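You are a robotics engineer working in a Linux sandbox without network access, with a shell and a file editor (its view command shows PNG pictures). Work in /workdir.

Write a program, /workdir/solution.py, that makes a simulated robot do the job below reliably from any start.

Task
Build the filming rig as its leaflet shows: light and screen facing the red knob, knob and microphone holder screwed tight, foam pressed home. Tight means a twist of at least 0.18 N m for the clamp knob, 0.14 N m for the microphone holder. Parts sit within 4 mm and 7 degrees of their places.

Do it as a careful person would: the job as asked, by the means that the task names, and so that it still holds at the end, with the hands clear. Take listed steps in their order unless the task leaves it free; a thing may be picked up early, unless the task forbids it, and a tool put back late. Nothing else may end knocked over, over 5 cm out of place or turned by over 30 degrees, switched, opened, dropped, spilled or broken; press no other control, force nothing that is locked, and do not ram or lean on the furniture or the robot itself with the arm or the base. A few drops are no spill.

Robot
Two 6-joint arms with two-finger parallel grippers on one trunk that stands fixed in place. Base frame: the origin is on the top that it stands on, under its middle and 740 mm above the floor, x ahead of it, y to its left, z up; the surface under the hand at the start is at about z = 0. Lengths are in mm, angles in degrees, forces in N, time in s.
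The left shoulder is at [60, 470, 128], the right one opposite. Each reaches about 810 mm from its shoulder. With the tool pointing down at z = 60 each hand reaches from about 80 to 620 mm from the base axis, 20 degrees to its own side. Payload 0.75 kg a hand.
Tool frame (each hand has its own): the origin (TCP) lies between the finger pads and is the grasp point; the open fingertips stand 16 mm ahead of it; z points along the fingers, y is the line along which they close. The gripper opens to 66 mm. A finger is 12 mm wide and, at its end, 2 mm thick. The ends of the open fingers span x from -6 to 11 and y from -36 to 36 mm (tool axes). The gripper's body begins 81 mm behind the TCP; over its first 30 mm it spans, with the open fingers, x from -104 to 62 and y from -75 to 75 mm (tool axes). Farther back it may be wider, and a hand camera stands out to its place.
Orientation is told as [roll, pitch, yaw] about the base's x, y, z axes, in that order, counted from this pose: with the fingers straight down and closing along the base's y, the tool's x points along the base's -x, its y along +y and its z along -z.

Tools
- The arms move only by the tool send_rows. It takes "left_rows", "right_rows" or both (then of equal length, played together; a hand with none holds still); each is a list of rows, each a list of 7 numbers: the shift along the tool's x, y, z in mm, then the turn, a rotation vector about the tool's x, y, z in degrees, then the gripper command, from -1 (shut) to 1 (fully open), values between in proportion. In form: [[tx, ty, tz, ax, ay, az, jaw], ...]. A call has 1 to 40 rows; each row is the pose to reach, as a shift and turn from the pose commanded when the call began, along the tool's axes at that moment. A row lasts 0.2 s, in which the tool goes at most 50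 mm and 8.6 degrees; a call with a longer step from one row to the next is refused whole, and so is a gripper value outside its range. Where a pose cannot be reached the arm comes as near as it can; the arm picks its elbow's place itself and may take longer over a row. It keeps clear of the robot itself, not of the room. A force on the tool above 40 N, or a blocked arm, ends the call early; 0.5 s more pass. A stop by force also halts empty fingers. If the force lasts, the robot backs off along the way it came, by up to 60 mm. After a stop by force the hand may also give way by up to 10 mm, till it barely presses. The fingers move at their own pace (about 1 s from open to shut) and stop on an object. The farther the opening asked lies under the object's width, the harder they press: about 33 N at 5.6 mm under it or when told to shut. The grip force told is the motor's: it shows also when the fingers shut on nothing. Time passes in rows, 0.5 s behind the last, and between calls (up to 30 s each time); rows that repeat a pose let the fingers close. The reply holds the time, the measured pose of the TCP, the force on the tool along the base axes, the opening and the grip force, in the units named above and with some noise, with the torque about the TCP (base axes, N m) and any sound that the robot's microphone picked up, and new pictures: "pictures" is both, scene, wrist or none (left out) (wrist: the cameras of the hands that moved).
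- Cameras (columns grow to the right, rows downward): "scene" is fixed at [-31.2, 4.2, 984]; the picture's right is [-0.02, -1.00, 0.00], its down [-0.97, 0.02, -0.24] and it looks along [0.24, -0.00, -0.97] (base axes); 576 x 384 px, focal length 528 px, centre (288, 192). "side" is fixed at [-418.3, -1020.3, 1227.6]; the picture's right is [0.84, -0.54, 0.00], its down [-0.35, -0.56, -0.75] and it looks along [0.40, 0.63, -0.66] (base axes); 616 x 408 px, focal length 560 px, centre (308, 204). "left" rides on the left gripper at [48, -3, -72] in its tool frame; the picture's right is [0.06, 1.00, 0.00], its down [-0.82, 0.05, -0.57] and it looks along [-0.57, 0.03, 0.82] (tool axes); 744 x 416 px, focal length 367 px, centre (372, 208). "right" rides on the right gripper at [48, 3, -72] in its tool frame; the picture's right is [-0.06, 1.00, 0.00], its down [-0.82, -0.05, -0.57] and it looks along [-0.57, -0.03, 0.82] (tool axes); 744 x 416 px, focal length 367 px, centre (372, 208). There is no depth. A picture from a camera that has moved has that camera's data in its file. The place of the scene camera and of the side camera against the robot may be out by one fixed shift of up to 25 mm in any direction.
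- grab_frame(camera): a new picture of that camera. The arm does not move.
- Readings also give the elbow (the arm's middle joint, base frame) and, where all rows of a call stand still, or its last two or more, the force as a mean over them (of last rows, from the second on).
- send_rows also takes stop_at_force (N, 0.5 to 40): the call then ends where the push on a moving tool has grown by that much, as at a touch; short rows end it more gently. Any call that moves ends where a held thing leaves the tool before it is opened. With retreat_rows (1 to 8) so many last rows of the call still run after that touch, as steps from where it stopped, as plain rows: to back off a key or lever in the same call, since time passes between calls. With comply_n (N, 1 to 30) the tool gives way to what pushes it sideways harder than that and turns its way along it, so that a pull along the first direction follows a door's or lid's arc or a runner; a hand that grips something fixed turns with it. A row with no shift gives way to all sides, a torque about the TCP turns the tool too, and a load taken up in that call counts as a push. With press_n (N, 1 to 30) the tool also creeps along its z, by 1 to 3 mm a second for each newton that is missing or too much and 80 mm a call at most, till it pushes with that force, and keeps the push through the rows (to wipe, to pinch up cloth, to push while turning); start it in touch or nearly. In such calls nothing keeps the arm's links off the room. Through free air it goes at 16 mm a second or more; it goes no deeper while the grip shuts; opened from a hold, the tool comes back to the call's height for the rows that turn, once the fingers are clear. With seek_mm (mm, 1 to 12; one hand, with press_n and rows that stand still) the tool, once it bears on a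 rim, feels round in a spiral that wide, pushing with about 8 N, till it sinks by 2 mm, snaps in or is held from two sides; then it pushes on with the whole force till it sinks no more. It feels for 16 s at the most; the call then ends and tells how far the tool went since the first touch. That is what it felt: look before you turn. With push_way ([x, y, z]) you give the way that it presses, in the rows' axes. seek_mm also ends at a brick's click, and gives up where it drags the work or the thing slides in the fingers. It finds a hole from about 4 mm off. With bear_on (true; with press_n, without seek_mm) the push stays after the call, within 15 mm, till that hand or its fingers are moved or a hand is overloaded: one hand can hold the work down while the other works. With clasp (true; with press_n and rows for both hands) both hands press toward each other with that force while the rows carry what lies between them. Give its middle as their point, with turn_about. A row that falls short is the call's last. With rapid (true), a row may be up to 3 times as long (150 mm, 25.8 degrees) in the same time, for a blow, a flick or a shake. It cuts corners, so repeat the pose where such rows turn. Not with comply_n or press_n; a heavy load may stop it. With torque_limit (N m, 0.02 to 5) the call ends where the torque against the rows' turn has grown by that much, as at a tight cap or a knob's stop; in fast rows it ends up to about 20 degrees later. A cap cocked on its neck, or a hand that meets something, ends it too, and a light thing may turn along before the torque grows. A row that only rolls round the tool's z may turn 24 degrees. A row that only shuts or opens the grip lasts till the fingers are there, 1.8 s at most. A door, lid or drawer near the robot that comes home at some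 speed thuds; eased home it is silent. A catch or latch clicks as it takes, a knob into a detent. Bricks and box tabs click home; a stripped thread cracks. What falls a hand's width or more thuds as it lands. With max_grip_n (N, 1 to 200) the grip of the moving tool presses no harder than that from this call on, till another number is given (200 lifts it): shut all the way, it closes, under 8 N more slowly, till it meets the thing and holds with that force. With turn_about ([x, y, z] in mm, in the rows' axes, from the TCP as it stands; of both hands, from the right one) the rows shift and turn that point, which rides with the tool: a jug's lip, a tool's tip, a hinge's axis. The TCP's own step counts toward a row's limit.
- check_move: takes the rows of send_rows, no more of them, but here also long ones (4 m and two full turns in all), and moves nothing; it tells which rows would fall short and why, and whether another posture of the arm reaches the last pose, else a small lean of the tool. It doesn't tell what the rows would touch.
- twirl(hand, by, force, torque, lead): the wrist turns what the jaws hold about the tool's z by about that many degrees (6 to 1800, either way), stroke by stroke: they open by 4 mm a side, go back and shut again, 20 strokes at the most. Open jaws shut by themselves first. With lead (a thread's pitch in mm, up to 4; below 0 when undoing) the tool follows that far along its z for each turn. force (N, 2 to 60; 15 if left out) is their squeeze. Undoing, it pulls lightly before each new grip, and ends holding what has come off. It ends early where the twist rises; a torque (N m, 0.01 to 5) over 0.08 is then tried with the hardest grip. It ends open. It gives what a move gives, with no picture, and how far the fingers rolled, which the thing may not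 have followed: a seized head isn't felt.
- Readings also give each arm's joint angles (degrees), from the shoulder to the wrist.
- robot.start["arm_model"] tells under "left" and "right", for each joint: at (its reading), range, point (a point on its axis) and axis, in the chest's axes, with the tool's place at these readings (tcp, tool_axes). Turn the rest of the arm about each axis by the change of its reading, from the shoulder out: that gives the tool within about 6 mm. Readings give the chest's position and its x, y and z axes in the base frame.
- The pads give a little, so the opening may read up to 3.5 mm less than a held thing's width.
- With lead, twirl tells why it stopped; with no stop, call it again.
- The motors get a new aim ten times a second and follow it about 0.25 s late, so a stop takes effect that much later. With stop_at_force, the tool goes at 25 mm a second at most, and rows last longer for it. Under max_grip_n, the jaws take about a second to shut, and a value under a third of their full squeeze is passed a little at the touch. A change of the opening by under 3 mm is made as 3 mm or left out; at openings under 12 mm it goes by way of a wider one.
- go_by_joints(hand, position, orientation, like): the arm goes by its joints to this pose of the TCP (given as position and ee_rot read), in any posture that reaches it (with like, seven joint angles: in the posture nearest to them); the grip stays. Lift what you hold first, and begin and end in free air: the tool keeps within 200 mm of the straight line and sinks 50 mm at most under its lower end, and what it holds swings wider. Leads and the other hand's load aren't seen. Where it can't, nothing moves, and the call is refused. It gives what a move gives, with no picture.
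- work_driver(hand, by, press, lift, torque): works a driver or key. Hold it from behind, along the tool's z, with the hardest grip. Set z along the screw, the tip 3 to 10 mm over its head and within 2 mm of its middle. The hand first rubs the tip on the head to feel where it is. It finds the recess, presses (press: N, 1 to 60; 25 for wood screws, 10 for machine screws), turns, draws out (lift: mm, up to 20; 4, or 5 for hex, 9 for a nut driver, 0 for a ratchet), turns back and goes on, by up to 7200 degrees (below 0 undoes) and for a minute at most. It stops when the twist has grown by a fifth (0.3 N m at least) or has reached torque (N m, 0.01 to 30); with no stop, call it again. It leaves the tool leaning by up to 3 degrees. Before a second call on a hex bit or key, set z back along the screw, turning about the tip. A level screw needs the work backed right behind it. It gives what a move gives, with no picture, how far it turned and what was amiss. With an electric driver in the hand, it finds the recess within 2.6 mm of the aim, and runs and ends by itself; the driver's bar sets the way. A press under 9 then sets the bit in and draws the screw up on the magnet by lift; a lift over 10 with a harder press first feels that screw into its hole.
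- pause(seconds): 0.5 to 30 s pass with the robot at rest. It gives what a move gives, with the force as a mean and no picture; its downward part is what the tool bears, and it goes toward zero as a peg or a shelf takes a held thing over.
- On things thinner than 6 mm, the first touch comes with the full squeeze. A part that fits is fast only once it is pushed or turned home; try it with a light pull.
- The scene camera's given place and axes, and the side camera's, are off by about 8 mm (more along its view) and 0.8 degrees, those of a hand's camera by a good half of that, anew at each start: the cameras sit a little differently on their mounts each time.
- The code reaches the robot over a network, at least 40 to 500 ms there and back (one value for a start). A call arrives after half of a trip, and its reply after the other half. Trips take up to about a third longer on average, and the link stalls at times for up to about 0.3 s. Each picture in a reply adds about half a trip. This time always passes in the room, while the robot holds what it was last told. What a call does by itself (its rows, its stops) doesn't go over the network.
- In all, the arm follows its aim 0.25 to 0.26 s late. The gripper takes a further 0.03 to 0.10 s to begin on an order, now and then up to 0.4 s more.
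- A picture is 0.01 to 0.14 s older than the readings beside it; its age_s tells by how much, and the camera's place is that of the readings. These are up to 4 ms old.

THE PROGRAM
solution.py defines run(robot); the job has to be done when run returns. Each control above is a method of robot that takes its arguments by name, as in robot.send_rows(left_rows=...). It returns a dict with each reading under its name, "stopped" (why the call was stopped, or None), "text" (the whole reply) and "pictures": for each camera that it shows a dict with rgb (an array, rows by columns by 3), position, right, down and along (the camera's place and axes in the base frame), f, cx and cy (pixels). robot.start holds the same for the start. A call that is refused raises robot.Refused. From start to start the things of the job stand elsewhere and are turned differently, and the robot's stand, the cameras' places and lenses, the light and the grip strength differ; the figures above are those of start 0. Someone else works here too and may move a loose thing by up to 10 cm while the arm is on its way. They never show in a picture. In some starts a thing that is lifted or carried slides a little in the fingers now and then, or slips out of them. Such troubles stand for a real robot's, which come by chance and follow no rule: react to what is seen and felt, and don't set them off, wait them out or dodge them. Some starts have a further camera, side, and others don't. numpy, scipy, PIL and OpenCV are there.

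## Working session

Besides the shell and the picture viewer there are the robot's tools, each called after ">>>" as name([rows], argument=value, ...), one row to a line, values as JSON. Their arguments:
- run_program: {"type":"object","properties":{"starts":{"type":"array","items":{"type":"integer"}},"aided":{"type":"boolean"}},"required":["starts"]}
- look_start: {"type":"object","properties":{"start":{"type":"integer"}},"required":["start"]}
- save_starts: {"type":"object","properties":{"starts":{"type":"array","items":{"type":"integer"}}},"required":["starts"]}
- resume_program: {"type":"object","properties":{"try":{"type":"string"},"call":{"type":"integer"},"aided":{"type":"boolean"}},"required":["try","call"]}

Start 0 reads:
t: 0.0
left_position: [347.7, 69.8, 245.2]
left_ee_rot: [0.7, 0.5, 0.0]
left_contact_force: [1.5, -1.5, 1.0]
left_torque: [0.06, -0.01, 0.01]
left_finger_gap: 66.1
left_grip_force: 0.0
left_joint angles: [54.3, 32.5, 0.0, 38.8, 0.0, 109.5, 54.2]
left_elbow: [184.0, 298.1, 348.8]
right_position: [315.6, -161.0, 274.6]
right_ee_rot: [-0.7, 0.5, 0.1]
right_contact_force: [0.1, 0.8, -0.1]
right_torque: [0.02, -0.04, 0.02]
right_finger_gap: 66.1
right_grip_force: 0.1
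right_joint angles: [50.4, 9.9, 0.0, 68.4, 0.0, 102.6, 50.3]
right_elbow: [129.9, -385.0, 413.0]
chest position: [0.0, -0.1, 128.0]
chest axes: [[1.0, 0.0, 0.0], [0.0, 1.0, 0.0], [0.0, 0.0, 1.0]]
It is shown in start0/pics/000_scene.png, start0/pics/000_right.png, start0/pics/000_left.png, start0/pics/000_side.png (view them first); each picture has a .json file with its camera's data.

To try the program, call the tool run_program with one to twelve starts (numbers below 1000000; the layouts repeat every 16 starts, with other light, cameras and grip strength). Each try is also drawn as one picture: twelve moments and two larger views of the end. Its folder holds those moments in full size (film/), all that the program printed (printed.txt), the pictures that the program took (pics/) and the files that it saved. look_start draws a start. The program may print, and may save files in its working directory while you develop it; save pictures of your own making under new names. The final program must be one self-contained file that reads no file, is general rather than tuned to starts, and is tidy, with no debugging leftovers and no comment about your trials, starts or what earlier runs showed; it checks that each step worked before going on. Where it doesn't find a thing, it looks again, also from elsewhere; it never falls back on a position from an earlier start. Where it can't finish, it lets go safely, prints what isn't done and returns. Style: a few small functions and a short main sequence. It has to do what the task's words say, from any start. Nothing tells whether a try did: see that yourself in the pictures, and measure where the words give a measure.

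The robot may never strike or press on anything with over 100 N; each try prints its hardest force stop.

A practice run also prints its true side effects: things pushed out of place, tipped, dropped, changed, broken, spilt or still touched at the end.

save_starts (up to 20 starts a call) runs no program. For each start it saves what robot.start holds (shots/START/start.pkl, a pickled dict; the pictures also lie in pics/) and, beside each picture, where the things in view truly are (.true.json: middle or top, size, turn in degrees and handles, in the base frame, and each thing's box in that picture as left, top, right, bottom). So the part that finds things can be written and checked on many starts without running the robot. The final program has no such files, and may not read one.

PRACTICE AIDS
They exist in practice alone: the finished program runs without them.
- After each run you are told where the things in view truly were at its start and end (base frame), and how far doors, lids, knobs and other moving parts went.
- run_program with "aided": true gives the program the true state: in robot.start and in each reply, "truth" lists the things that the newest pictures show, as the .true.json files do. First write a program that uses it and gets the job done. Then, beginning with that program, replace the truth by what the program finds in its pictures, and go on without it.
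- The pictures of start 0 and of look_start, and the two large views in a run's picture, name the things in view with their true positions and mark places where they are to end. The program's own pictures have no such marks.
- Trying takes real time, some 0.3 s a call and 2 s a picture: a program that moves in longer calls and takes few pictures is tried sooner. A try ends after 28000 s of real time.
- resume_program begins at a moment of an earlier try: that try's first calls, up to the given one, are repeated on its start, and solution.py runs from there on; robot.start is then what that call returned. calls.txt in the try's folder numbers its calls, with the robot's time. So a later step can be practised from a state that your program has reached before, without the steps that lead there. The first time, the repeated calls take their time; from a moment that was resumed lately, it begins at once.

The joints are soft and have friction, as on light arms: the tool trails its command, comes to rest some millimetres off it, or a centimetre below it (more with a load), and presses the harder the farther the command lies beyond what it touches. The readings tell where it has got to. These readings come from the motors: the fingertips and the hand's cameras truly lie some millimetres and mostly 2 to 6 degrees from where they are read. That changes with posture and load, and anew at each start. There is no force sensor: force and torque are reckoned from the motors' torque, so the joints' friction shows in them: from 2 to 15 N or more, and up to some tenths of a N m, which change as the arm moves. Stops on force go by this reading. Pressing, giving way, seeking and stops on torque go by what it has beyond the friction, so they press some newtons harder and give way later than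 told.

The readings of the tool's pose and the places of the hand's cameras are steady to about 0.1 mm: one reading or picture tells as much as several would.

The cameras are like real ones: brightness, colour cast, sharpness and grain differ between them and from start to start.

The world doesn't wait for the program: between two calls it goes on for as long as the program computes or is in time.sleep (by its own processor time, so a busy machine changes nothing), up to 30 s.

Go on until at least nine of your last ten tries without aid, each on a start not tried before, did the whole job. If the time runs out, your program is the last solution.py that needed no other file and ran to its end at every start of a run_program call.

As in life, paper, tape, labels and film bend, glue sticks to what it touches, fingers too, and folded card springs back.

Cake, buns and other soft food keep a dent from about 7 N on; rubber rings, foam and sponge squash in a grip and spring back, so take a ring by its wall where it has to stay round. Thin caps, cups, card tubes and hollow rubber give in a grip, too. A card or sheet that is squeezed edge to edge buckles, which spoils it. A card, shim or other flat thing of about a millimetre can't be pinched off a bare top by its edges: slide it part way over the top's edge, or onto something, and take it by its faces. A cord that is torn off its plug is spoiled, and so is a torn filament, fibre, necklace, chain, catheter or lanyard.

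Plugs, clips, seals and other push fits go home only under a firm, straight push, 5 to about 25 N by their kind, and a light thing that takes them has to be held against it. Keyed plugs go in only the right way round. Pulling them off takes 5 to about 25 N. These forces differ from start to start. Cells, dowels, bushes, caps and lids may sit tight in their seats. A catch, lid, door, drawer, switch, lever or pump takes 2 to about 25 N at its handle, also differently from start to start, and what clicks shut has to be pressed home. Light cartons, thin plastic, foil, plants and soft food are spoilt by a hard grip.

```bash
cd /workdir; ls -laR . | head -50; for f in start0/pics/*.json; do echo $f; cat $f; echo; done; nproc; python3 --version
```

```text
.:
total 16
drwxr-xr-x  4 agent agent 4096 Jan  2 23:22 .
drwxr-xr-x 22 root  root  4096 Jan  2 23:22 ..
drwxr-xr-x  2 agent agent 4096 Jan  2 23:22 pics
drwxr-xr-x  3 agent agent 4096 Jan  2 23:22 start0

./pics:
total 8
drwxr-xr-x 2 agent agent 4096 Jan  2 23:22 .
drwxr-xr-x 4 agent agent 4096 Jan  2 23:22 ..

./start0:
total 12
drwxr-xr-x 3 agent agent 4096 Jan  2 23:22 .
drwxr-xr-x 4 agent agent 4096 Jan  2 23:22 ..
drwxr-xr-x 2 agent agent 4096 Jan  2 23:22 pics

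./start0/pics:
total 1452
drwxr-xr-x 2 agent agent   4096 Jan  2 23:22 .
drwxr-xr-x 3 agent agent   4096 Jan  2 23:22 ..
-rw-r--r-- 1 agent agent    194 Jan  1  1970 000_left.json
-rw-r--r-- 1 agent agent 403775 Jan  1  1970 000_left.png
-rw-r--r-- 1 agent agent    194 Jan  1  1970 000_right.json
-rw-r--r-- 1 agent agent 348046 Jan  1  1970 000_right.png
-rw-r--r-- 1 agent agent    193 Jan  1  1970 000_scene.json
-rw-r--r-- 1 agent agent 347684 Jan  1  1970 000_scene.png
-rw-r--r-- 1 agent agent    197 Jan  1  1970 000_side.json
-rw-r--r-- 1 agent agent 358302 Jan  1  1970 000_side.png
start0/pics/000_left.json
{"position": [302.1, 66.4, 316.9], "right": [-0.0594, 0.9981, 0.0128], "down": [0.8215, 0.0416, 0.5687], "along": [0.5671, 0.0443, -0.8225], "f": 366.7, "cx": 372.0, "cy": 208.0, "age_s": 0.106}
start0/pics/000_right.json
{"position": [267.6, -157.0, 345.4], "right": [0.0586, 0.9982, -0.0119], "down": [0.822, -0.0415, 0.568], "along": [0.5665, -0.043, -0.823], "f": 366.7, "cx": 372.0, "cy": 208.0, "age_s": 0.107}
start0/pics/000_scene.json
{"position": [-31.2, 4.2, 984.0], "right": [-0.0164, -0.9999, 0.0], "down": [-0.9717, 0.016, -0.2358], "along": [0.2358, -0.0039, -0.9718], "f": 527.5, "cx": 288.0, "cy": 192.0, "age_s": 0.118}
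start0/pics/000_side.json
{"position": [-418.3, -1020.3, 1227.6], "right": [0.8436, -0.537, 0.0], "down": [-0.3549, -0.5575, -0.7505], "along": [0.403, 0.6331, -0.6609], "f": 560.5, "cx": 308.0, "cy": 204.0, "age_s": 0.126}
2
Python 3.13.15
```

View /workdir/start0/pics/000_scene.png

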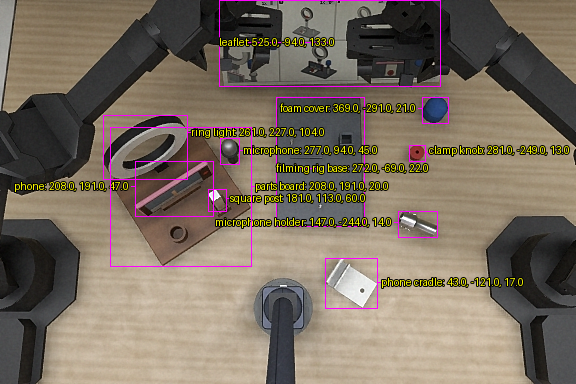

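View /workdir/start0/pics/000_right.png

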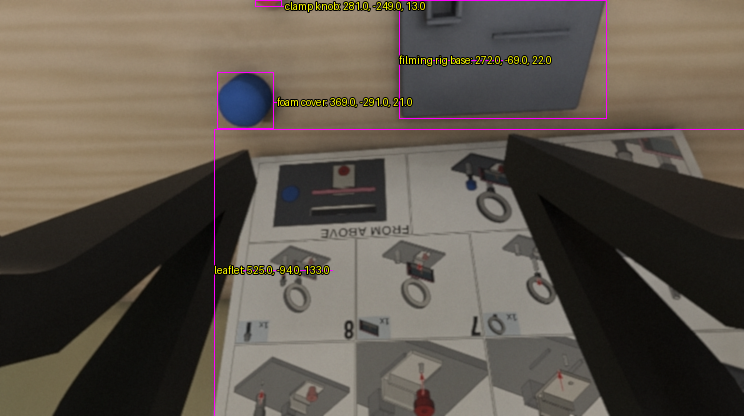

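View /workdir/start0/pics/000_left.png

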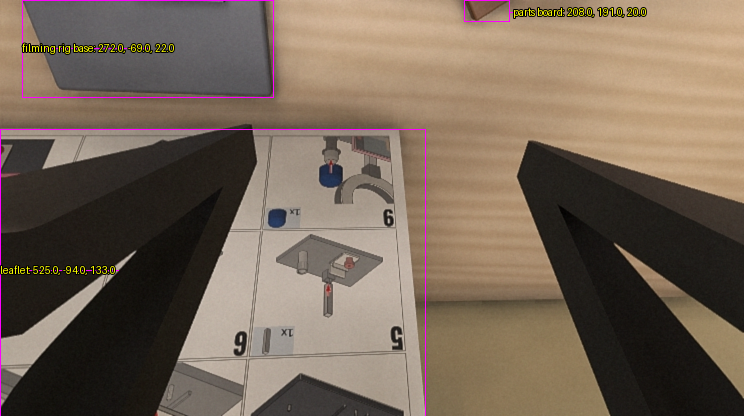

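View /workdir/start0/pics/000_side.png

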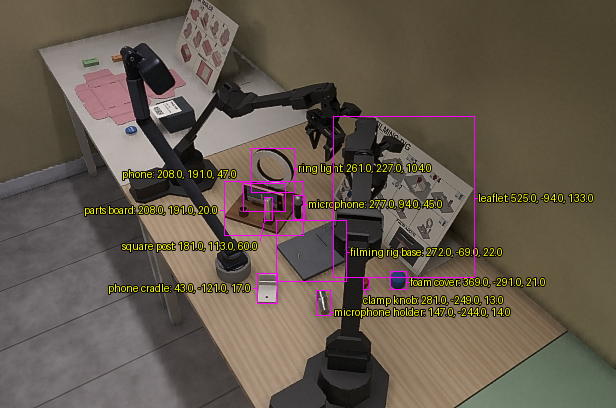

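>>> save_starts(starts=[0,1,2,3,4,5,6,7,8,9,10,11,12,13,14,15])

```text
shots/0: start.pkl, pics/000_scene.true.json, pics/000_right.true.json, pics/000_left.true.json, pics/000_side.true.json
shots/1: start.pkl, pics/000_scene.true.json, pics/000_right.true.json, pics/000_left.true.json, pics/000_side.true.json
shots/2: start.pkl, pics/000_scene.true.json, pics/000_right.true.json, pics/000_left.true.json, pics/000_side.true.json
shots/3: start.pkl, pics/000_scene.true.json, pics/000_right.true.json, pics/000_left.true.json, pics/000_side.true.json
shots/4: start.pkl, pics/000_scene.true.json, pics/000_right.true.json, pics/000_left.true.json, pics/000_side.true.json
shots/5: start.pkl, pics/000_scene.true.json, pics/000_right.true.json, pics/000_left.true.json, pics/000_side.true.json
shots/6: start.pkl, pics/000_scene.true.json, pics/000_right.true.json, pics/000_left.true.json, pics/000_side.true.json
shots/7: start.pkl, pics/000_scene.true.json, pics/000_right.true.json, pics/000_left.true.json, pics/000_side.true.json
shots/8: start.pkl, pics/000_scene.true.json, pics/000_right.true.json, pics/000_left.true.json, pics/000_side.true.json
shots/9: start.pkl, pics/000_scene.true.json, pics/000_right.true.json, pics/000_left.true.json, pics/000_side.true.json
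shots/10: start.pkl, pics/000_scene.true.json, pics/000_right.true.json, pics/000_left.true.json, pics/000_side.true.json
shots/11: start.pkl, pics/000_scene.true.json, pics/000_right.true.json, pics/000_left.true.json, pics/000_side.true.json
shots/12: start.pkl, pics/000_scene.true.json, pics/000_right.true.json, pics/000_left.true.json, pics/000_side.true.json
shots/13: start.pkl, pics/000_scene.true.json, pics/000_right.true.json, pics/000_left.true.json, pics/000_side.true.json
shots/14: start.pkl, pics/000_scene.true.json, pics/000_right.true.json, pics/000_left.true.json, pics/000_side.true.json
shots/15: start.pkl, pics/000_scene.true.json, pics/000_right.true.json, pics/000_left.true.json, pics/000_side.true.json
```

```bash
cd /workdir; ls -R shots/0 shots/1; python3 -c "
import json
print(json.dumps(json.load(open('shots/0/pics/000_scene.true.json')),indent=None))
import pickle
s=pickle.load(open('shots/0/start.pkl','rb'))
for k,v in s.items():
    if k!='pictures': print(k,':',v)
for k,v in s['pictures'].items():
    print(k,{a:(b.shape if a=='rgb' else b) for a,b in v.items()})
"
```

```text
shots/0:
pics
start.pkl

shots/0/pics:
000_left.json
000_left.png
000_left.true.json
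000_right.json
000_right.png
000_right.true.json
000_scene.json
000_scene.png
000_scene.true.json
000_side.json
000_side.png
000_side.true.json

shots/1:
pics
start.pkl

shots/1/pics:
000_left.json
000_left.png
000_left.true.json
000_right.json
000_right.png
000_right.true.json
000_scene.json
000_scene.png
000_scene.true.json
000_side.json
000_side.png
000_side.true.json
{"time_s": 0.0, "things": [{"name": "filming rig base", "centre": [272.0, -69.0, 22.0], "size": [250.0, 160.0, 44.0], "yaw": 179.0, "tilt": 0, "foot_top_z": [0.0, 44.0], "box": [276, 97, 364, 226]}, {"name": "square post", "centre": [181.0, 113.0, 60.0], "size": [16.0, 16.0, 95.0], "yaw": -56.0, "tilt": 0, "foot_top_z": [12.0, 107.0], "box": [208, 189, 226, 211]}, {"name": "ring light", "centre": [261.0, 227.0, 104.0], "size": [146.0, 24.0, 171.0], "yaw": -56.0, "tilt": 0, "foot_top_z": [18.0, 189.0], "box": [103, 115, 187, 179]}, {"name": "phone cradle", "centre": [43.0, -121.0, 17.0], "size": [50.0, 79.0, 34.0], "yaw": -34.0, "tilt": 0, "foot_top_z": [0.0, 34.0], "box": [325, 258, 377, 308]}, {"name": "phone", "centre": [208.0, 191.0, 47.0], "size": [144.0, 9.0, 70.0], "yaw": -56.0, "tilt": 0, "foot_top_z": [12.0, 82.0], "box": [135, 161, 213, 216]}, {"name": "microphone", "centre": [277.0, 94.0, 45.0], "size": [34.0, 34.0, 89.0], "yaw": -21.0, "tilt": 0, "foot_top_z": [0.0, 89.0], "box": [220, 138, 239, 164]}, {"name": "clamp knob", "centre": [281.0, -249.0, 13.0], "size": [27.0, 27.0, 26.0], "yaw": 106.0, "tilt": 0, "foot_top_z": [0.0, 26.0], "box": [409, 145, 425, 161]}, {"name": "microphone holder", "centre": [147.0, -244.0, 14.0], "size": [29.0, 29.0, 64.0], "yaw": -112.0, "tilt": 86, "foot_top_z": [-2.0, 30.0], "box": [398, 211, 437, 237]}, {"name": "foam cover", "centre": [369.0, -291.0, 21.0],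 "size": [42.0, 42.0, 42.0], "yaw": -9.0, "tilt": 0, "foot_top_z": [0.0, 42.0], "box": [422, 97, 448, 123]}, {"name": "leaflet", "centre": [525.0, -94.0, 133.0], "size": [420.0, 193.0, 265.0], "yaw": -89.0, "tilt": 0, "foot_top_z": [0.0, 265.0], "box": [219, 0, 440, 86]}, {"name": "parts board", "centre": [208.0, 191.0, 20.0], "size": [190.0, 190.0, 40.0], "yaw": -56.0, "tilt": 0, "foot_top_z": [0.0, 40.0], "box": [110, 127, 251, 266]}]}
stopped : None
text : t: 0.0
left_position: [347.7, 69.8, 245.2]
left_ee_rot: [0.7, 0.5, 0.0]
left_contact_force: [1.5, -1.5, 1.0]
left_torque: [0.06, -0.01, 0.01]
left_finger_gap: 66.1
left_grip_force: 0.0
left_joint angles: [54.3, 32.5, 0.0, 38.8, 0.0, 109.5, 54.2]
left_elbow: [184.0, 298.1, 348.8]
right_position: [315.6, -161.0, 274.6]
right_ee_rot: [-0.7, 0.5, 0.1]
right_contact_force: [0.1, 0.8, -0.1]
right_torque: [0.02, -0.04, 0.02]
right_finger_gap: 66.1
right_grip_force: 0.1
right_joint angles: [50.4, 9.9, 0.0, 68.4, 0.0, 102.6, 50.3]
right_elbow: [129.9, -385.0, 413.0]
chest position: [0.0, -0.1, 128.0]
chest axes: [[1.0, 0.0, 0.0], [0.0, 1.0, 0.0], [0.0, 0.0, 1.0]]
t : 0.0
left_position : [347.7, 69.8, 245.2]
left_ee_rot : [0.7, 0.5, 0.0]
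left_contact_force : [1.5, -1.5, 1.0]
left_torque : [0.06, -0.01, 0.01]
left_finger_gap : 66.1
left_grip_force : 0.0
left_joint angles : [54.3, 32.5, 0.0, 38.8, 0.0, 109.5, 54.2]
left_elbow : [184.0, 298.1, 348.8]
right_position : [315.6, -161.0, 274.6]
right_ee_rot : [-0.7, 0.5, 0.1]
right_contact_force : [0.1, 0.8, -0.1]
right_torque : [0.02, -0.04, 0.02]
right_finger_gap : 66.1
right_grip_force : 0.1
right_joint angles : [50.4, 9.9, 0.0, 68.4, 0.0, 102.6, 50.3]
right_elbow : [129.9, -385.0, 413.0]
chest position : [0.0, -0.1, 128.0]
chest axes : [[1.0, 0.0, 0.0], [0.0, 1.0, 0.0], [0.0, 0.0, 1.0]]
arm_model : {'left': {'at': [54.28, 32.54, 0.0, 38.8, 0.04, 109.54, 54.23], 'range': [[-175.0, 175.0], [-104.0, 70.0], [0.0, 0.0], [2.0, 178.0], [-175.0, 175.0], [-105.0, 126.0], [-175.0, 175.0]], 'point': [[60.0, 470.0, -48.0], [60.0, 470.0, 0.0], [60.0, 470.0, 0.0], [183.5, 298.2, 220.9], [294.2, 144.4, 284.9], [349.5, 67.5, 316.9], [348.5, 68.7, 212.1]], 'axis': [[0.0, 0.0, -1.0], [0.8119, 0.5839, 0.0], [0.0, 0.0, 0.0], [0.8119, 0.5839, 0.0], [-0.5532, 0.7692, -0.3199], [0.812, 0.5837, -0.0007], [0.0095, -0.0121, 0.9999]], 'slides': [False, False, False, False, False, False, False], 'tcp': [347.7, 69.9, 117.2], 'tool_axes': [[-1.0, 0.0001, 0.0087], [0.0002, 0.9999, 0.0121], [-0.0087, 0.0121, -0.9999]]}, 'right': {'at': [50.41, 9.9, 0.0, 68.38, 0.04, 102.61, 50.28], 'range': [[-175.0, 175.0], [-104.0, 70.0], [0.0, 0.0], [2.0, 178.0], [-175.0, 175.0], [-105.0, 126.0], [-175.0, 175.0]], 'point': [[60.0, -470.0, -48.0], [60.0, -470.0, 0.0], [60.0, -470.0, 0.0], [130.2, -385.1, 285.3], [255.0, -234.1, 326.0], [317.4, -158.7, 346.3], [316.4, -159.9, 241.6]], 'axis': [[0.0, 0.0, 1.0], [-0.7706, 0.6373, 0.0], [0.0, 0.0, 0.0], [-0.7706, 0.6373, 0.0], [0.624, 0.7545, 0.2032], [-0.7707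, 0.6372, 0.0007], [-0.0103, -0.0115, -0.9999]], 'slides': [False, False, False, False, False, False, False], 'tcp': [315.5, -161.0, 146.6], 'tool_axes': [[-1.0, -0.0015, 0.0096], [-0.0016, 0.9999, -0.0114], [-0.0095, -0.0115, -0.9999]]}}
scene {'position': array([-31.2,   4.2, 984. ]), 'right': array([-0.0164, -0.9999,  0.    ]), 'down': array([-0.9717,  0.016 , -0.2358]), 'along': array([ 0.2358, -0.0039, -0.9718]), 'f': 527.5, 'cx': 288.0, 'cy': 192.0, 'age_s': 0.118, 'rgb': (384, 576, 3)}
right {'position': array([ 267.6, -157. ,  345.4]), 'right': array([ 0.0586,  0.9982, -0.0119]), 'down': array([ 0.822 , -0.0415,  0.568 ]), 'along': array([ 0.5665, -0.043 , -0.823 ]), 'f': 366.7, 'cx': 372.0, 'cy': 208.0, 'age_s': 0.107, 'rgb': (416, 744, 3)}
left {'position': array([302.1,  66.4, 316.9]), 'right': array([-0.0594,  0.9981,  0.0128]), 'down': array([0.8215, 0.0416, 0.5687]), 'along': array([ 0.5671,  0.0443, -0.8225]), 'f': 366.7, 'cx': 372.0, 'cy': 208.0, 'age_s': 0.106, 'rgb': (416, 744, 3)}
side {'position': array([ -418.3, -1020.3,  1227.6]), 'right': array([ 0.8436, -0.537 ,  0.    ]), 'down': array([-0.3549, -0.5575, -0.7505]), 'along': array([ 0.403 ,  0.6331, -0.6609]), 'f': 560.5, 'cx': 308.0, 'cy': 204.0, 'age_s': 0.126, 'rgb': (408, 616, 3)}
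```

```bash
cd /workdir; mkdir -p dev view; cat > dev/sheet.py <<'E'
import pickle,numpy as np,cv2,json,sys
def load(s): return pickle.load(open(f'/workdir/shots/{s}/start.pkl','rb'))
if __name__=='__main__':
    for g in range(4):
        ims=[cv2.resize(load(s)['pictures']['scene']['rgb'],None,fx=1.7,fy=1.7,interpolation=cv2.INTER_CUBIC) for s in range(4*g,4*g+4)]
        im=np.vstack([np.hstack(ims[:2]),np.hstack(ims[2:])])
        cv2.imwrite(f'/workdir/view/sheet{g}.png',im[...,::-1])
    for s in range(16):
        st=load(s)
        print(s,list(st['pictures']),st['left_position'],st['right_position'],st['pictures']['scene']['position'],st['pictures']['scene']['f'],st['pictures']['left']['f'],st['pictures']['right']['f'])
        for t in json.load(open(f'/workdir/shots/{s}/pics/000_scene.true.json'))['things']:
            print('   ',t['name'],t['centre'],t['size'],t['yaw'],t['tilt'],t['foot_top_z'], {k:v for k,v in t.items() if k not in ('name','centre','size','yaw','tilt','foot_top_z','box')})
E
python3 dev/sheet.py
```

```text
0 ['scene', 'right', 'left', 'side'] [347.7, 69.8, 245.2] [315.6, -161.0, 274.6] [-31.2   4.2 984. ] 527.5 366.7 366.7
    filming rig base [272.0, -69.0, 22.0] [250.0, 160.0, 44.0] 179.0 0 [0.0, 44.0] {}
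    square post [181.0, 113.0, 60.0] [16.0, 16.0, 95.0] -56.0 0 [12.0, 107.0] {}
    ring light [261.0, 227.0, 104.0] [146.0, 24.0, 171.0] -56.0 0 [18.0, 189.0] {}
    phone cradle [43.0, -121.0, 17.0] [50.0, 79.0, 34.0] -34.0 0 [0.0, 34.0] {}
    phone [208.0, 191.0, 47.0] [144.0, 9.0, 70.0] -56.0 0 [12.0, 82.0] {}
    microphone [277.0, 94.0, 45.0] [34.0, 34.0, 89.0] -21.0 0 [0.0, 89.0] {}
    clamp knob [281.0, -249.0, 13.0] [27.0, 27.0, 26.0] 106.0 0 [0.0, 26.0] {}
    microphone holder [147.0, -244.0, 14.0] [29.0, 29.0, 64.0] -112.0 86 [-2.0, 30.0] {}
    foam cover [369.0, -291.0, 21.0] [42.0, 42.0, 42.0] -9.0 0 [0.0, 42.0] {}
    leaflet [525.0, -94.0, 133.0] [420.0, 193.0, 265.0] -89.0 0 [0.0, 265.0] {}
    parts board [208.0, 191.0, 20.0] [190.0, 190.0, 40.0] -56.0 0 [0.0, 40.0] {}
1 ['scene', 'right', 'left', 'side'] [334.7, 116.6, 245.7] [330.3, -128.3, 266.7] [ 419.9  -56.4 1020.2] 394.9 366.7 366.7
    filming rig base [328.0, -37.0, 22.0] [250.0, 160.0, 44.0] -80.0 0 [0.0, 44.0] {}
    square post [304.0, 176.0, 60.0] [16.0, 16.0, 95.0] -90.0 0 [12.0, 107.0] {}
    ring light [434.0, 226.0, 104.0] [146.0, 24.0, 171.0] -90.0 0 [18.0, 189.0] {}
    phone cradle [214.0, -368.0, 17.0] [50.0, 79.0, 34.0] -113.0 0 [0.0, 34.0] {}
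    phone [369.0, 226.0, 47.0] [144.0, 9.0, 70.0] -90.0 0 [12.0, 82.0] {}
    microphone [211.0, 200.0, 45.0] [34.0, 34.0, 89.0] -52.0 0 [0.0, 89.0] {}
    clamp knob [478.0, -185.0, 13.0] [27.0, 27.0, 26.0] -105.0 0 [0.0, 26.0] {}
    microphone holder [309.0, -279.0, 14.0] [29.0, 29.0, 64.0] 2.0 86 [-2.0, 30.0] {}
    foam cover [173.0, -195.0, 21.0] [42.0, 42.0, 42.0] 72.0 0 [0.0, 42.0] {}
    parts board [369.0, 226.0, 20.0] [190.0, 190.0, 40.0] -90.0 0 [0.0, 40.0] {}
    leaflet [616.0, -215.0, 133.0] [420.0, 193.0, 265.0] -89.0 0 [0.0, 265.0] {}
2 ['scene', 'right', 'left', 'side'] [341.2, 97.5, 245.1] [332.5, -122.3, 245.3] [-159.9 -226.5 1310.8] 527.5 366.7 366.7
    filming rig base [212.0, -42.0, 22.0] [250.0, 160.0, 44.0] -2.0 0 [0.0, 44.0] {}
    square post [261.0, 107.0, 60.0] [16.0, 16.0, 95.0] -83.0 0 [12.0, 107.0] {}
    ring light [384.0, 172.0, 104.0] [146.0, 24.0, 171.0] -83.0 0 [18.0, 189.0] {}
    phone cradle [439.0, -15.0, 17.0] [50.0, 79.0, 34.0] -10.0 0 [0.0, 34.0] {}
    phone [320.0, 164.0, 47.0] [144.0, 9.0, 70.0] -83.0 0 [12.0, 82.0] {}
    microphone [198.0, 269.0, 45.0] [34.0, 34.0, 89.0] 75.0 0 [0.0, 89.0] {}
    clamp knob [402.0, -123.0, 13.0] [27.0, 27.0, 26.0] 176.0 0 [0.0, 26.0] {}
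    microphone holder [423.0, -282.0, 14.0] [29.0, 29.0, 64.0] 118.0 86 [-2.0, 30.0] {}
    foam cover [246.0, -198.0, 21.0] [42.0, 42.0, 42.0] 3.0 0 [0.0, 42.0] {}
    parts board [320.0, 164.0, 20.0] [190.0, 190.0, 40.0] -83.0 0 [0.0, 40.0] {}
    leaflet [618.0, -152.0, 133.0] [420.0, 193.0, 265.0] -88.0 0 [0.0, 265.0] {}
3 ['scene', 'right', 'left', 'side'] [333.7, 121.0, 245.6] [306.1, -178.1, 245.8] [ 289.2  133.2 1093.7] 437.1 366.7 366.7
    filming rig base [375.0, -47.0, 22.0] [250.0, 160.0, 44.0] 92.0 0 [0.0, 44.0] {}
    square post [391.0, 168.0, 60.0] [16.0, 16.0, 95.0] -72.0 0 [12.0, 107.0] {}
    ring light [499.0, 256.0, 104.0] [146.0, 24.0, 171.0] -72.0 0 [18.0, 189.0] {}
    phone cradle [299.0, -250.0, 17.0] [50.0, 79.0, 34.0] -154.0 0 [0.0, 34.0] {}
    phone [437.0, 236.0, 47.0] [144.0, 9.0, 70.0] -72.0 0 [12.0, 82.0] {}
    microphone [202.0, 245.0, 45.0] [34.0, 34.0, 89.0] 104.0 0 [0.0, 89.0] {}
    clamp knob [109.0, -232.0, 13.0] [27.0, 27.0, 26.0] 163.0 0 [0.0, 26.0] {}
    microphone holder [244.0, 61.0, 14.0] [29.0, 29.0, 64.0] 54.0 86 [-2.0, 30.0] {}
    foam cover [391.0, -248.0, 21.0] [42.0, 42.0, 42.0] -143.0 0 [0.0, 42.0] {}
    parts board [437.0, 236.0, 20.0] [190.0, 190.0, 40.0] -72.0 0 [0.0, 40.0] {}
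    leaflet [628.0, -158.0, 133.0] [420.0, 193.0, 265.0] -89.0 0 [0.0, 265.0] {}
4 ['scene', 'right', 'left', 'side'] [341.3, 96.9, 245.8] [303.5, -182.8, 245.6] [ 334.5   55.3 1348.2] 508.2 366.7 366.7
    filming rig base [328.0, 12.0, 22.0] [250.0, 160.0, 44.0] -179.0 0 [0.0, 44.0] {}
    square post [380.0, 169.0, 60.0] [16.0, 16.0, 95.0] -88.0 0 [12.0, 107.0] {}
    ring light [509.0, 223.0, 104.0] [146.0, 24.0, 171.0] -88.0 0 [18.0, 189.0] {}
    phone cradle [239.0, -199.0, 17.0] [50.0, 79.0, 34.0] -128.0 0 [0.0, 34.0] {}
    phone [444.0, 221.0, 47.0] [144.0, 9.0, 70.0] -88.0 0 [12.0, 82.0] {}
    microphone [223.0, 194.0, 45.0] [34.0, 34.0, 89.0] 148.0 0 [0.0, 89.0] {}
    clamp knob [319.0, -350.0, 13.0] [27.0, 27.0, 26.0] 63.0 0 [0.0, 26.0] {}
    microphone holder [380.0, -164.0, 14.0] [29.0, 29.0, 64.0] 93.0 86 [-2.0, 30.0] {}
    foam cover [426.0, -287.0, 21.0] [42.0, 42.0, 42.0] 131.0 0 [0.0, 42.0] {}
    parts board [444.0, 221.0, 20.0] [190.0, 190.0, 40.0] -88.0 0 [0.0, 40.0] {}
    leaflet [612.0, -156.0, 133.0] [420.0, 193.0, 265.0] -96.0 0 [0.0, 265.0] {}
5 ['scene', 'right', 'left', 'side'] [286.4, 48.9, 267.2] [314.6, -163.6, 246.0] [-229.7   11.3 1321.5] 527.5 366.7 366.7
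    filming rig base [244.0, -46.0, 22.0] [250.0, 160.0, 44.0] -17.0 0 [0.0, 44.0] {}
    square post [395.0, 157.0, 60.0] [16.0, 16.0, 95.0] -76.0 0 [12.0, 107.0] {}
    ring light [510.0, 236.0, 104.0] [146.0, 24.0, 171.0] -76.0 0 [18.0, 189.0] {}
    phone cradle [335.0, -429.0, 17.0] [50.0, 79.0, 34.0] 73.0 0 [0.0, 34.0] {}
    phone [446.0, 220.0, 47.0] [144.0, 9.0, 70.0] -76.0 0 [12.0, 82.0] {}
    microphone [209.0, 176.0, 45.0] [34.0, 34.0, 89.0] -174.0 0 [0.0, 89.0] {}
    clamp knob [199.0, -340.0, 13.0] [27.0, 27.0, 26.0] -170.0 0 [0.0, 26.0] {}
    microphone holder [445.0, -130.0, 14.0] [29.0, 29.0, 64.0] 45.0 86 [-2.0, 30.0] {}
    foam cover [431.0, -383.0, 21.0] [42.0, 42.0, 42.0] -78.0 0 [0.0, 42.0] {}
    leaflet [618.0, -175.0, 133.0] [420.0, 193.0, 265.0] -90.0 0 [0.0, 265.0] {}
    parts board [446.0, 220.0, 20.0] [190.0, 190.0, 40.0] -76.0 0 [0.0, 40.0] {}
6 ['scene', 'right', 'left', 'side'] [342.4, 92.1, 265.6] [291.3, -202.1, 268.7] [   5.7   60.  1018.4] 456.3 366.7 366.7
    filming rig base [188.0, -101.0, 22.0] [250.0, 160.0, 44.0] -64.0 0 [0.0, 44.0] {}
    square post [385.0, 166.0, 60.0] [16.0, 16.0, 95.0] -61.0 0 [12.0, 107.0] {}
    ring light [475.0, 272.0, 104.0] [146.0, 24.0, 171.0] -61.0 0 [18.0, 189.0] {}
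    phone cradle [456.0, 30.0, 17.0] [50.0, 79.0, 34.0] 57.0 0 [0.0, 34.0] {}
    phone [418.0, 241.0, 47.0] [144.0, 9.0, 70.0] -61.0 0 [12.0, 82.0] {}
    microphone [244.0, 254.0, 45.0] [34.0, 34.0, 89.0] 5.0 0 [0.0, 89.0] {}
    clamp knob [326.0, -414.0, 13.0] [27.0, 27.0, 26.0] 54.0 0 [0.0, 26.0] {}
    microphone holder [392.0, -71.0, 14.0] [29.0, 29.0, 64.0] 97.0 86 [-2.0, 30.0] {}
    foam cover [196.0, -296.0, 21.0] [42.0, 42.0, 42.0] 85.0 0 [0.0, 42.0] {}
    parts board [418.0, 241.0, 20.0] [190.0, 190.0, 40.0] -61.0 0 [0.0, 40.0] {}
    leaflet [628.0, -160.0, 133.0] [420.0, 193.0, 265.0] -87.0 0 [0.0, 265.0] {}
7 ['scene', 'right', 'left', 'side'] [334.4, 119.2, 245.9] [306.0, -179.3, 246.6] [ 360.9 -703.   796.2] 351.9 366.7 366.7
    filming rig base [234.0, -31.0, 22.0] [250.0, 160.0, 44.0] 176.0 0 [0.0, 44.0] {}
    square post [364.0, 168.0, 60.0] [16.0, 16.0, 95.0] -69.0 0 [12.0, 107.0] {}
    ring light [468.0, 260.0, 104.0] [146.0, 24.0, 171.0] -69.0 0 [18.0, 189.0] {}
    phone cradle [305.0, -421.0, 17.0] [50.0, 79.0, 34.0] 46.0 0 [0.0, 34.0] {}
    phone [407.0, 237.0, 47.0] [144.0, 9.0, 70.0] -69.0 0 [12.0, 82.0] {}
    microphone [229.0, 204.0, 45.0] [34.0, 34.0, 89.0] 3.0 0 [0.0, 89.0] {}
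    clamp knob [108.0, -256.0, 13.0] [27.0, 27.0, 26.0] 178.0 0 [0.0, 26.0] {}
    microphone holder [385.0, -171.0, 14.0] [29.0, 29.0, 64.0] -50.0 86 [-2.0, 30.0] {}
    foam cover [415.0, -313.0, 21.0] [42.0, 42.0, 42.0] -145.0 0 [0.0, 42.0] {}
    parts board [407.0, 237.0, 20.0] [190.0, 190.0, 40.0] -69.0 0 [0.0, 40.0] {}
    leaflet [601.0, -126.0, 133.0] [420.0, 193.0, 265.0] -92.0 0 [0.0, 265.0] {}
8 ['scene', 'right', 'left', 'side'] [341.4, 95.6, 245.8] [337.0, -247.2, 276.6] [-85.9  22.4 978.7] 527.5 366.7 366.7
    filming rig base [211.0, -48.0, 22.0] [250.0, 160.0, 44.0] 9.0 0 [0.0, 44.0] {}
    square post [218.0, 136.0, 60.0] [16.0, 16.0, 95.0] -94.0 0 [12.0, 107.0] {}
    ring light [351.0, 177.0, 104.0] [146.0, 24.0, 171.0] -94.0 0 [18.0, 189.0] {}
    phone cradle [146.0, -277.0, 17.0] [50.0, 79.0, 34.0] -56.0 0 [0.0, 34.0] {}
    phone [287.0, 181.0, 47.0] [144.0, 9.0, 70.0] -94.0 0 [12.0, 82.0] {}
    microphone [147.0, 112.0, 45.0] [34.0, 34.0, 89.0] -156.0 0 [0.0, 89.0] {}
    clamp knob [366.0, -392.0, 13.0] [27.0, 27.0, 26.0] -177.0 0 [0.0, 26.0] {}
    microphone holder [262.0, -262.0, 14.0] [29.0, 29.0, 64.0] 103.0 86 [-2.0, 30.0] {}
    foam cover [326.0, -269.0, 21.0] [42.0, 42.0, 42.0] -4.0 0 [0.0, 42.0] {}
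    parts board [287.0, 181.0, 20.0] [190.0, 190.0, 40.0] -94.0 0 [0.0, 40.0] {}
    leaflet [528.0, -139.0, 133.0] [420.0, 193.0, 265.0] -89.0 0 [0.0, 265.0] {}
9 ['scene', 'right', 'left', 'side'] [337.1, 108.6, 245.0] [329.0, -131.2, 245.5] [ 333.2 -161.5 1392.8] 500.5 366.7 366.7
    filming rig base [352.0, -18.0, 22.0] [250.0, 160.0, 44.0] -96.0 0 [0.0, 44.0] {}
    square post [384.0, 221.0, 60.0] [16.0, 16.0, 95.0] -105.0 0 [12.0, 107.0] {}
    ring light [523.0, 237.0, 104.0] [146.0, 24.0, 171.0] -105.0 0 [18.0, 189.0] {}
    phone cradle [180.0, -127.0, 17.0] [50.0, 79.0, 34.0] -162.0 0 [0.0, 34.0] {}
    phone [460.0, 253.0, 47.0] [144.0, 9.0, 70.0] -105.0 0 [12.0, 82.0] {}
    microphone [511.0, 70.0, 45.0] [34.0, 34.0, 89.0] 65.0 0 [0.0, 89.0] {}
    clamp knob [281.0, -371.0, 13.0] [27.0, 27.0, 26.0] 63.0 0 [0.0, 26.0] {}
    microphone holder [308.0, -427.0, 14.0] [29.0, 29.0, 64.0] 179.0 86 [-2.0, 30.0] {}
    foam cover [375.0, -250.0, 21.0] [42.0, 42.0, 42.0] -118.0 0 [0.0, 42.0] {}
    parts board [460.0, 253.0, 20.0] [190.0, 190.0, 40.0] -105.0 0 [0.0, 40.0] {}
    leaflet [608.0, -236.0, 133.0] [420.0, 193.0, 265.0] -86.0 0 [0.0, 265.0] {}
10 ['scene', 'right', 'left', 'side'] [341.5, 96.5, 244.5] [291.8, -201.5, 296.8] [-28.    3.4 995.4] 526.4 366.7 366.7
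    filming rig base [288.0, -129.0, 22.0] [250.0, 160.0, 44.0] -31.0 0 [0.0, 44.0] {}
    square post [279.0, 87.0, 60.0] [16.0, 16.0, 95.0] -61.0 0 [12.0, 107.0] {}
    ring light [369.0, 193.0, 104.0] [146.0, 24.0, 171.0] -61.0 0 [18.0, 189.0] {}
    phone cradle [276.0, -388.0, 17.0] [50.0, 79.0, 34.0] -66.0 0 [0.0, 34.0] {}
    phone [312.0, 162.0, 47.0] [144.0, 9.0, 70.0] -61.0 0 [12.0, 82.0] {}
    microphone [532.0, 236.0, 45.0] [34.0, 34.0, 89.0] 21.0 0 [0.0, 89.0] {}
    clamp knob [473.0, -86.0, 13.0] [27.0, 27.0, 26.0] -141.0 0 [0.0, 26.0] {}
    microphone holder [365.0, -473.0, 14.0] [29.0, 29.0, 64.0] 65.0 86 [-2.0, 30.0] {}
    foam cover [433.0, -310.0, 21.0] [42.0, 42.0, 42.0] -63.0 0 [0.0, 42.0] {}
    parts board [312.0, 162.0, 20.0] [190.0, 190.0, 40.0] -61.0 0 [0.0, 40.0] {}
    leaflet [631.0, -183.0, 133.0] [420.0, 193.0, 265.0] -89.0 0 [0.0, 265.0] {}
11 ['scene', 'right', 'left', 'side'] [331.8, 126.0, 246.2] [345.1, -236.7, 246.2] [ 267.   235.1 1013.4] 387.3 366.7 366.7
    filming rig base [270.0, -79.0, 22.0] [250.0, 160.0, 44.0] 18.0 0 [0.0, 44.0] {}
    square post [358.0, 242.0, 60.0] [16.0, 16.0, 95.0] -123.0 0 [12.0, 107.0] {}
    ring light [495.0, 213.0, 104.0] [146.0, 24.0, 171.0] -123.0 0 [18.0, 189.0] {}
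    phone cradle [216.0, -286.0, 17.0] [50.0, 79.0, 34.0] -36.0 0 [0.0, 34.0] {}
    phone [440.0, 248.0, 47.0] [144.0, 9.0, 70.0] -123.0 0 [12.0, 82.0] {}
    microphone [212.0, 200.0, 45.0] [34.0, 34.0, 89.0] 35.0 0 [0.0, 89.0] {}
    clamp knob [428.0, -313.0, 13.0] [27.0, 27.0, 26.0] 176.0 0 [0.0, 26.0] {}
    microphone holder [336.0, -268.0, 14.0] [29.0, 29.0, 64.0] 25.0 86 [-2.0, 30.0] {}
    foam cover [417.0, -249.0, 21.0] [42.0, 42.0, 42.0] -103.0 0 [0.0, 42.0] {}
    parts board [440.0, 248.0, 20.0] [190.0, 190.0, 40.0] -123.0 0 [0.0, 40.0] {}
    leaflet [585.0, -288.0, 133.0] [420.0, 193.0, 265.0] -93.0 0 [0.0, 265.0] {}
12 ['scene', 'right', 'left', 'side'] [323.9, 145.5, 244.7] [340.3, -98.4, 243.9] [ 371.3   94.5 1383.6] 461.8 366.7 366.7
    filming rig base [212.0, 21.0, 22.0] [250.0, 160.0, 44.0] 79.0 0 [0.0, 44.0] {}
    square post [372.0, 209.0, 60.0] [16.0, 16.0, 95.0] -105.0 0 [12.0, 107.0] {}
    ring light [511.0, 224.0, 104.0] [146.0, 24.0, 171.0] -105.0 0 [18.0, 189.0] {}
    phone cradle [284.0, -207.0, 17.0] [50.0, 79.0, 34.0] 74.0 0 [0.0, 34.0] {}
    phone [448.0, 241.0, 47.0] [144.0, 9.0, 70.0] -105.0 0 [12.0, 82.0] {}
    microphone [402.0, 88.0, 45.0] [34.0, 34.0, 89.0] -99.0 0 [0.0, 89.0] {}
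    clamp knob [170.0, -260.0, 13.0] [27.0, 27.0, 26.0] 158.0 0 [0.0, 26.0] {}
    microphone holder [387.0, -228.0, 14.0] [29.0, 29.0, 64.0] -1.0 86 [-2.0, 30.0] {}
    foam cover [123.0, -197.0, 21.0] [42.0, 42.0, 42.0] -80.0 0 [0.0, 42.0] {}
    leaflet [560.0, -131.0, 133.0] [420.0, 193.0, 265.0] -86.0 0 [0.0, 265.0] {}
    parts board [448.0, 241.0, 20.0] [190.0, 190.0, 40.0] -105.0 0 [0.0, 40.0] {}
13 ['scene', 'right', 'left', 'side'] [344.0, 85.1, 244.4] [308.9, -172.8, 246.4] [-119.5    6.7  977.1] 527.5 366.7 366.7
    filming rig base [233.0, -62.0, 22.0] [250.0, 160.0, 44.0] 91.0 0 [0.0, 44.0] {}
    square post [97.0, 180.0, 60.0] [16.0, 16.0, 95.0] -94.0 0 [12.0, 107.0] {}
    ring light [231.0, 220.0, 104.0] [146.0, 24.0, 171.0] -94.0 0 [18.0, 189.0] {}
    phone cradle [180.0, -275.0, 17.0] [50.0, 79.0, 34.0] -19.0 0 [0.0, 34.0] {}
    phone [166.0, 225.0, 47.0] [144.0, 9.0, 70.0] -94.0 0 [12.0, 82.0] {}
    microphone [58.0, 117.0, 45.0] [34.0, 34.0, 89.0] -148.0 0 [0.0, 89.0] {}
    clamp knob [261.0, -232.0, 13.0] [27.0, 27.0, 26.0] 56.0 0 [0.0, 26.0] {}
    microphone holder [39.0, -215.0, 14.0] [29.0, 29.0, 64.0] 70.0 86 [-2.0, 30.0] {}
    foam cover [100.0, -320.0, 21.0] [42.0, 42.0, 42.0] 176.0 0 [0.0, 42.0] {}
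    leaflet [451.0, -204.0, 133.0] [420.0, 193.0, 265.0] -96.0 0 [0.0, 265.0] {}
    parts board [166.0, 225.0, 20.0] [190.0, 190.0, 40.0] -94.0 0 [0.0, 40.0] {}
14 ['scene', 'right', 'left', 'side'] [286.6, 756.6, 236.5] [345.5, -76.7, 244.2] [   9.2  335.8 1165.7] 527.5 366.7 366.7
    filming rig base [210.0, 9.0, 22.0] [250.0, 160.0, 44.0] 24.0 0 [0.0, 44.0] {}
    square post [400.0, 287.0, 60.0] [16.0, 16.0, 95.0] -109.0 0 [12.0, 107.0] {}
    ring light [539.0, 293.0, 104.0] [146.0, 24.0, 171.0] -109.0 0 [18.0, 189.0] {}
    phone cradle [428.0, -241.0, 17.0] [50.0, 79.0, 34.0] 143.0 0 [0.0, 34.0] {}
    phone [477.0, 314.0, 47.0] [144.0, 9.0, 70.0] -109.0 0 [12.0, 82.0] {}
    microphone [395.0, 190.0, 15.0] [34.0, 34.0, 89.0] -22.0 83 [-13.0, 43.0] {}
    clamp knob [203.0, -232.0, 13.0] [27.0, 27.0, 26.0] 95.0 0 [0.0, 26.0] {}
    microphone holder [460.0, 134.0, 14.0] [29.0, 29.0, 64.0] 106.0 86 [-2.0, 30.0] {}
    foam cover [473.0, -68.0, 21.0] [42.0, 42.0, 42.0] -136.0 0 [0.0, 42.0] {}
    label feeder [260.0, 908.0, 38.0] [120.0, 118.0, 75.0] -90.0 0 [0.0, 75.0] {}
    leaflet [627.0, -45.0, 133.0] [420.0, 193.0, 265.0] -92.0 0 [0.0, 265.0] {}
15 ['scene', 'right', 'left', 'side'] [320.3, 151.7, 246.6] [268.3, -111.2, 285.0] [  33.2 -240.6 1006.7] 526.6 366.7 366.7
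    filming rig base [271.0, -26.0, 22.0] [250.0, 160.0, 44.0] 175.0 0 [0.0, 44.0] {}
    square post [195.0, 182.0, 60.0] [16.0, 16.0, 95.0] -110.0 0 [12.0, 107.0] {}
    ring light [334.0, 183.0, 104.0] [146.0, 24.0, 171.0] -110.0 0 [18.0, 189.0] {}
    phone cradle [424.0, -405.0, 17.0] [50.0, 79.0, 34.0] -110.0 0 [0.0, 34.0] {}
    phone [273.0, 206.0, 47.0] [144.0, 9.0, 70.0] -110.0 0 [12.0, 82.0] {}
    microphone [212.0, 104.0, 45.0] [34.0, 34.0, 89.0] -145.0 0 [0.0, 89.0] {}
    clamp knob [402.0, -206.0, 13.0] [27.0, 27.0, 26.0] 122.0 0 [0.0, 26.0] {}
    microphone holder [358.0, -285.0, 14.0] [29.0, 29.0, 64.0] 58.0 86 [-2.0, 30.0] {}
    foam cover [293.0, -189.0, 21.0] [42.0, 42.0, 42.0] 103.0 0 [0.0, 42.0] {}
    parts board [273.0, 206.0, 20.0] [190.0, 190.0, 40.0] -110.0 0 [0.0, 40.0] {}
    leaflet [626.0, -193.0, 133.0] [420.0, 193.0, 265.0] -92.0 0 [0.0, 265.0] {}
```

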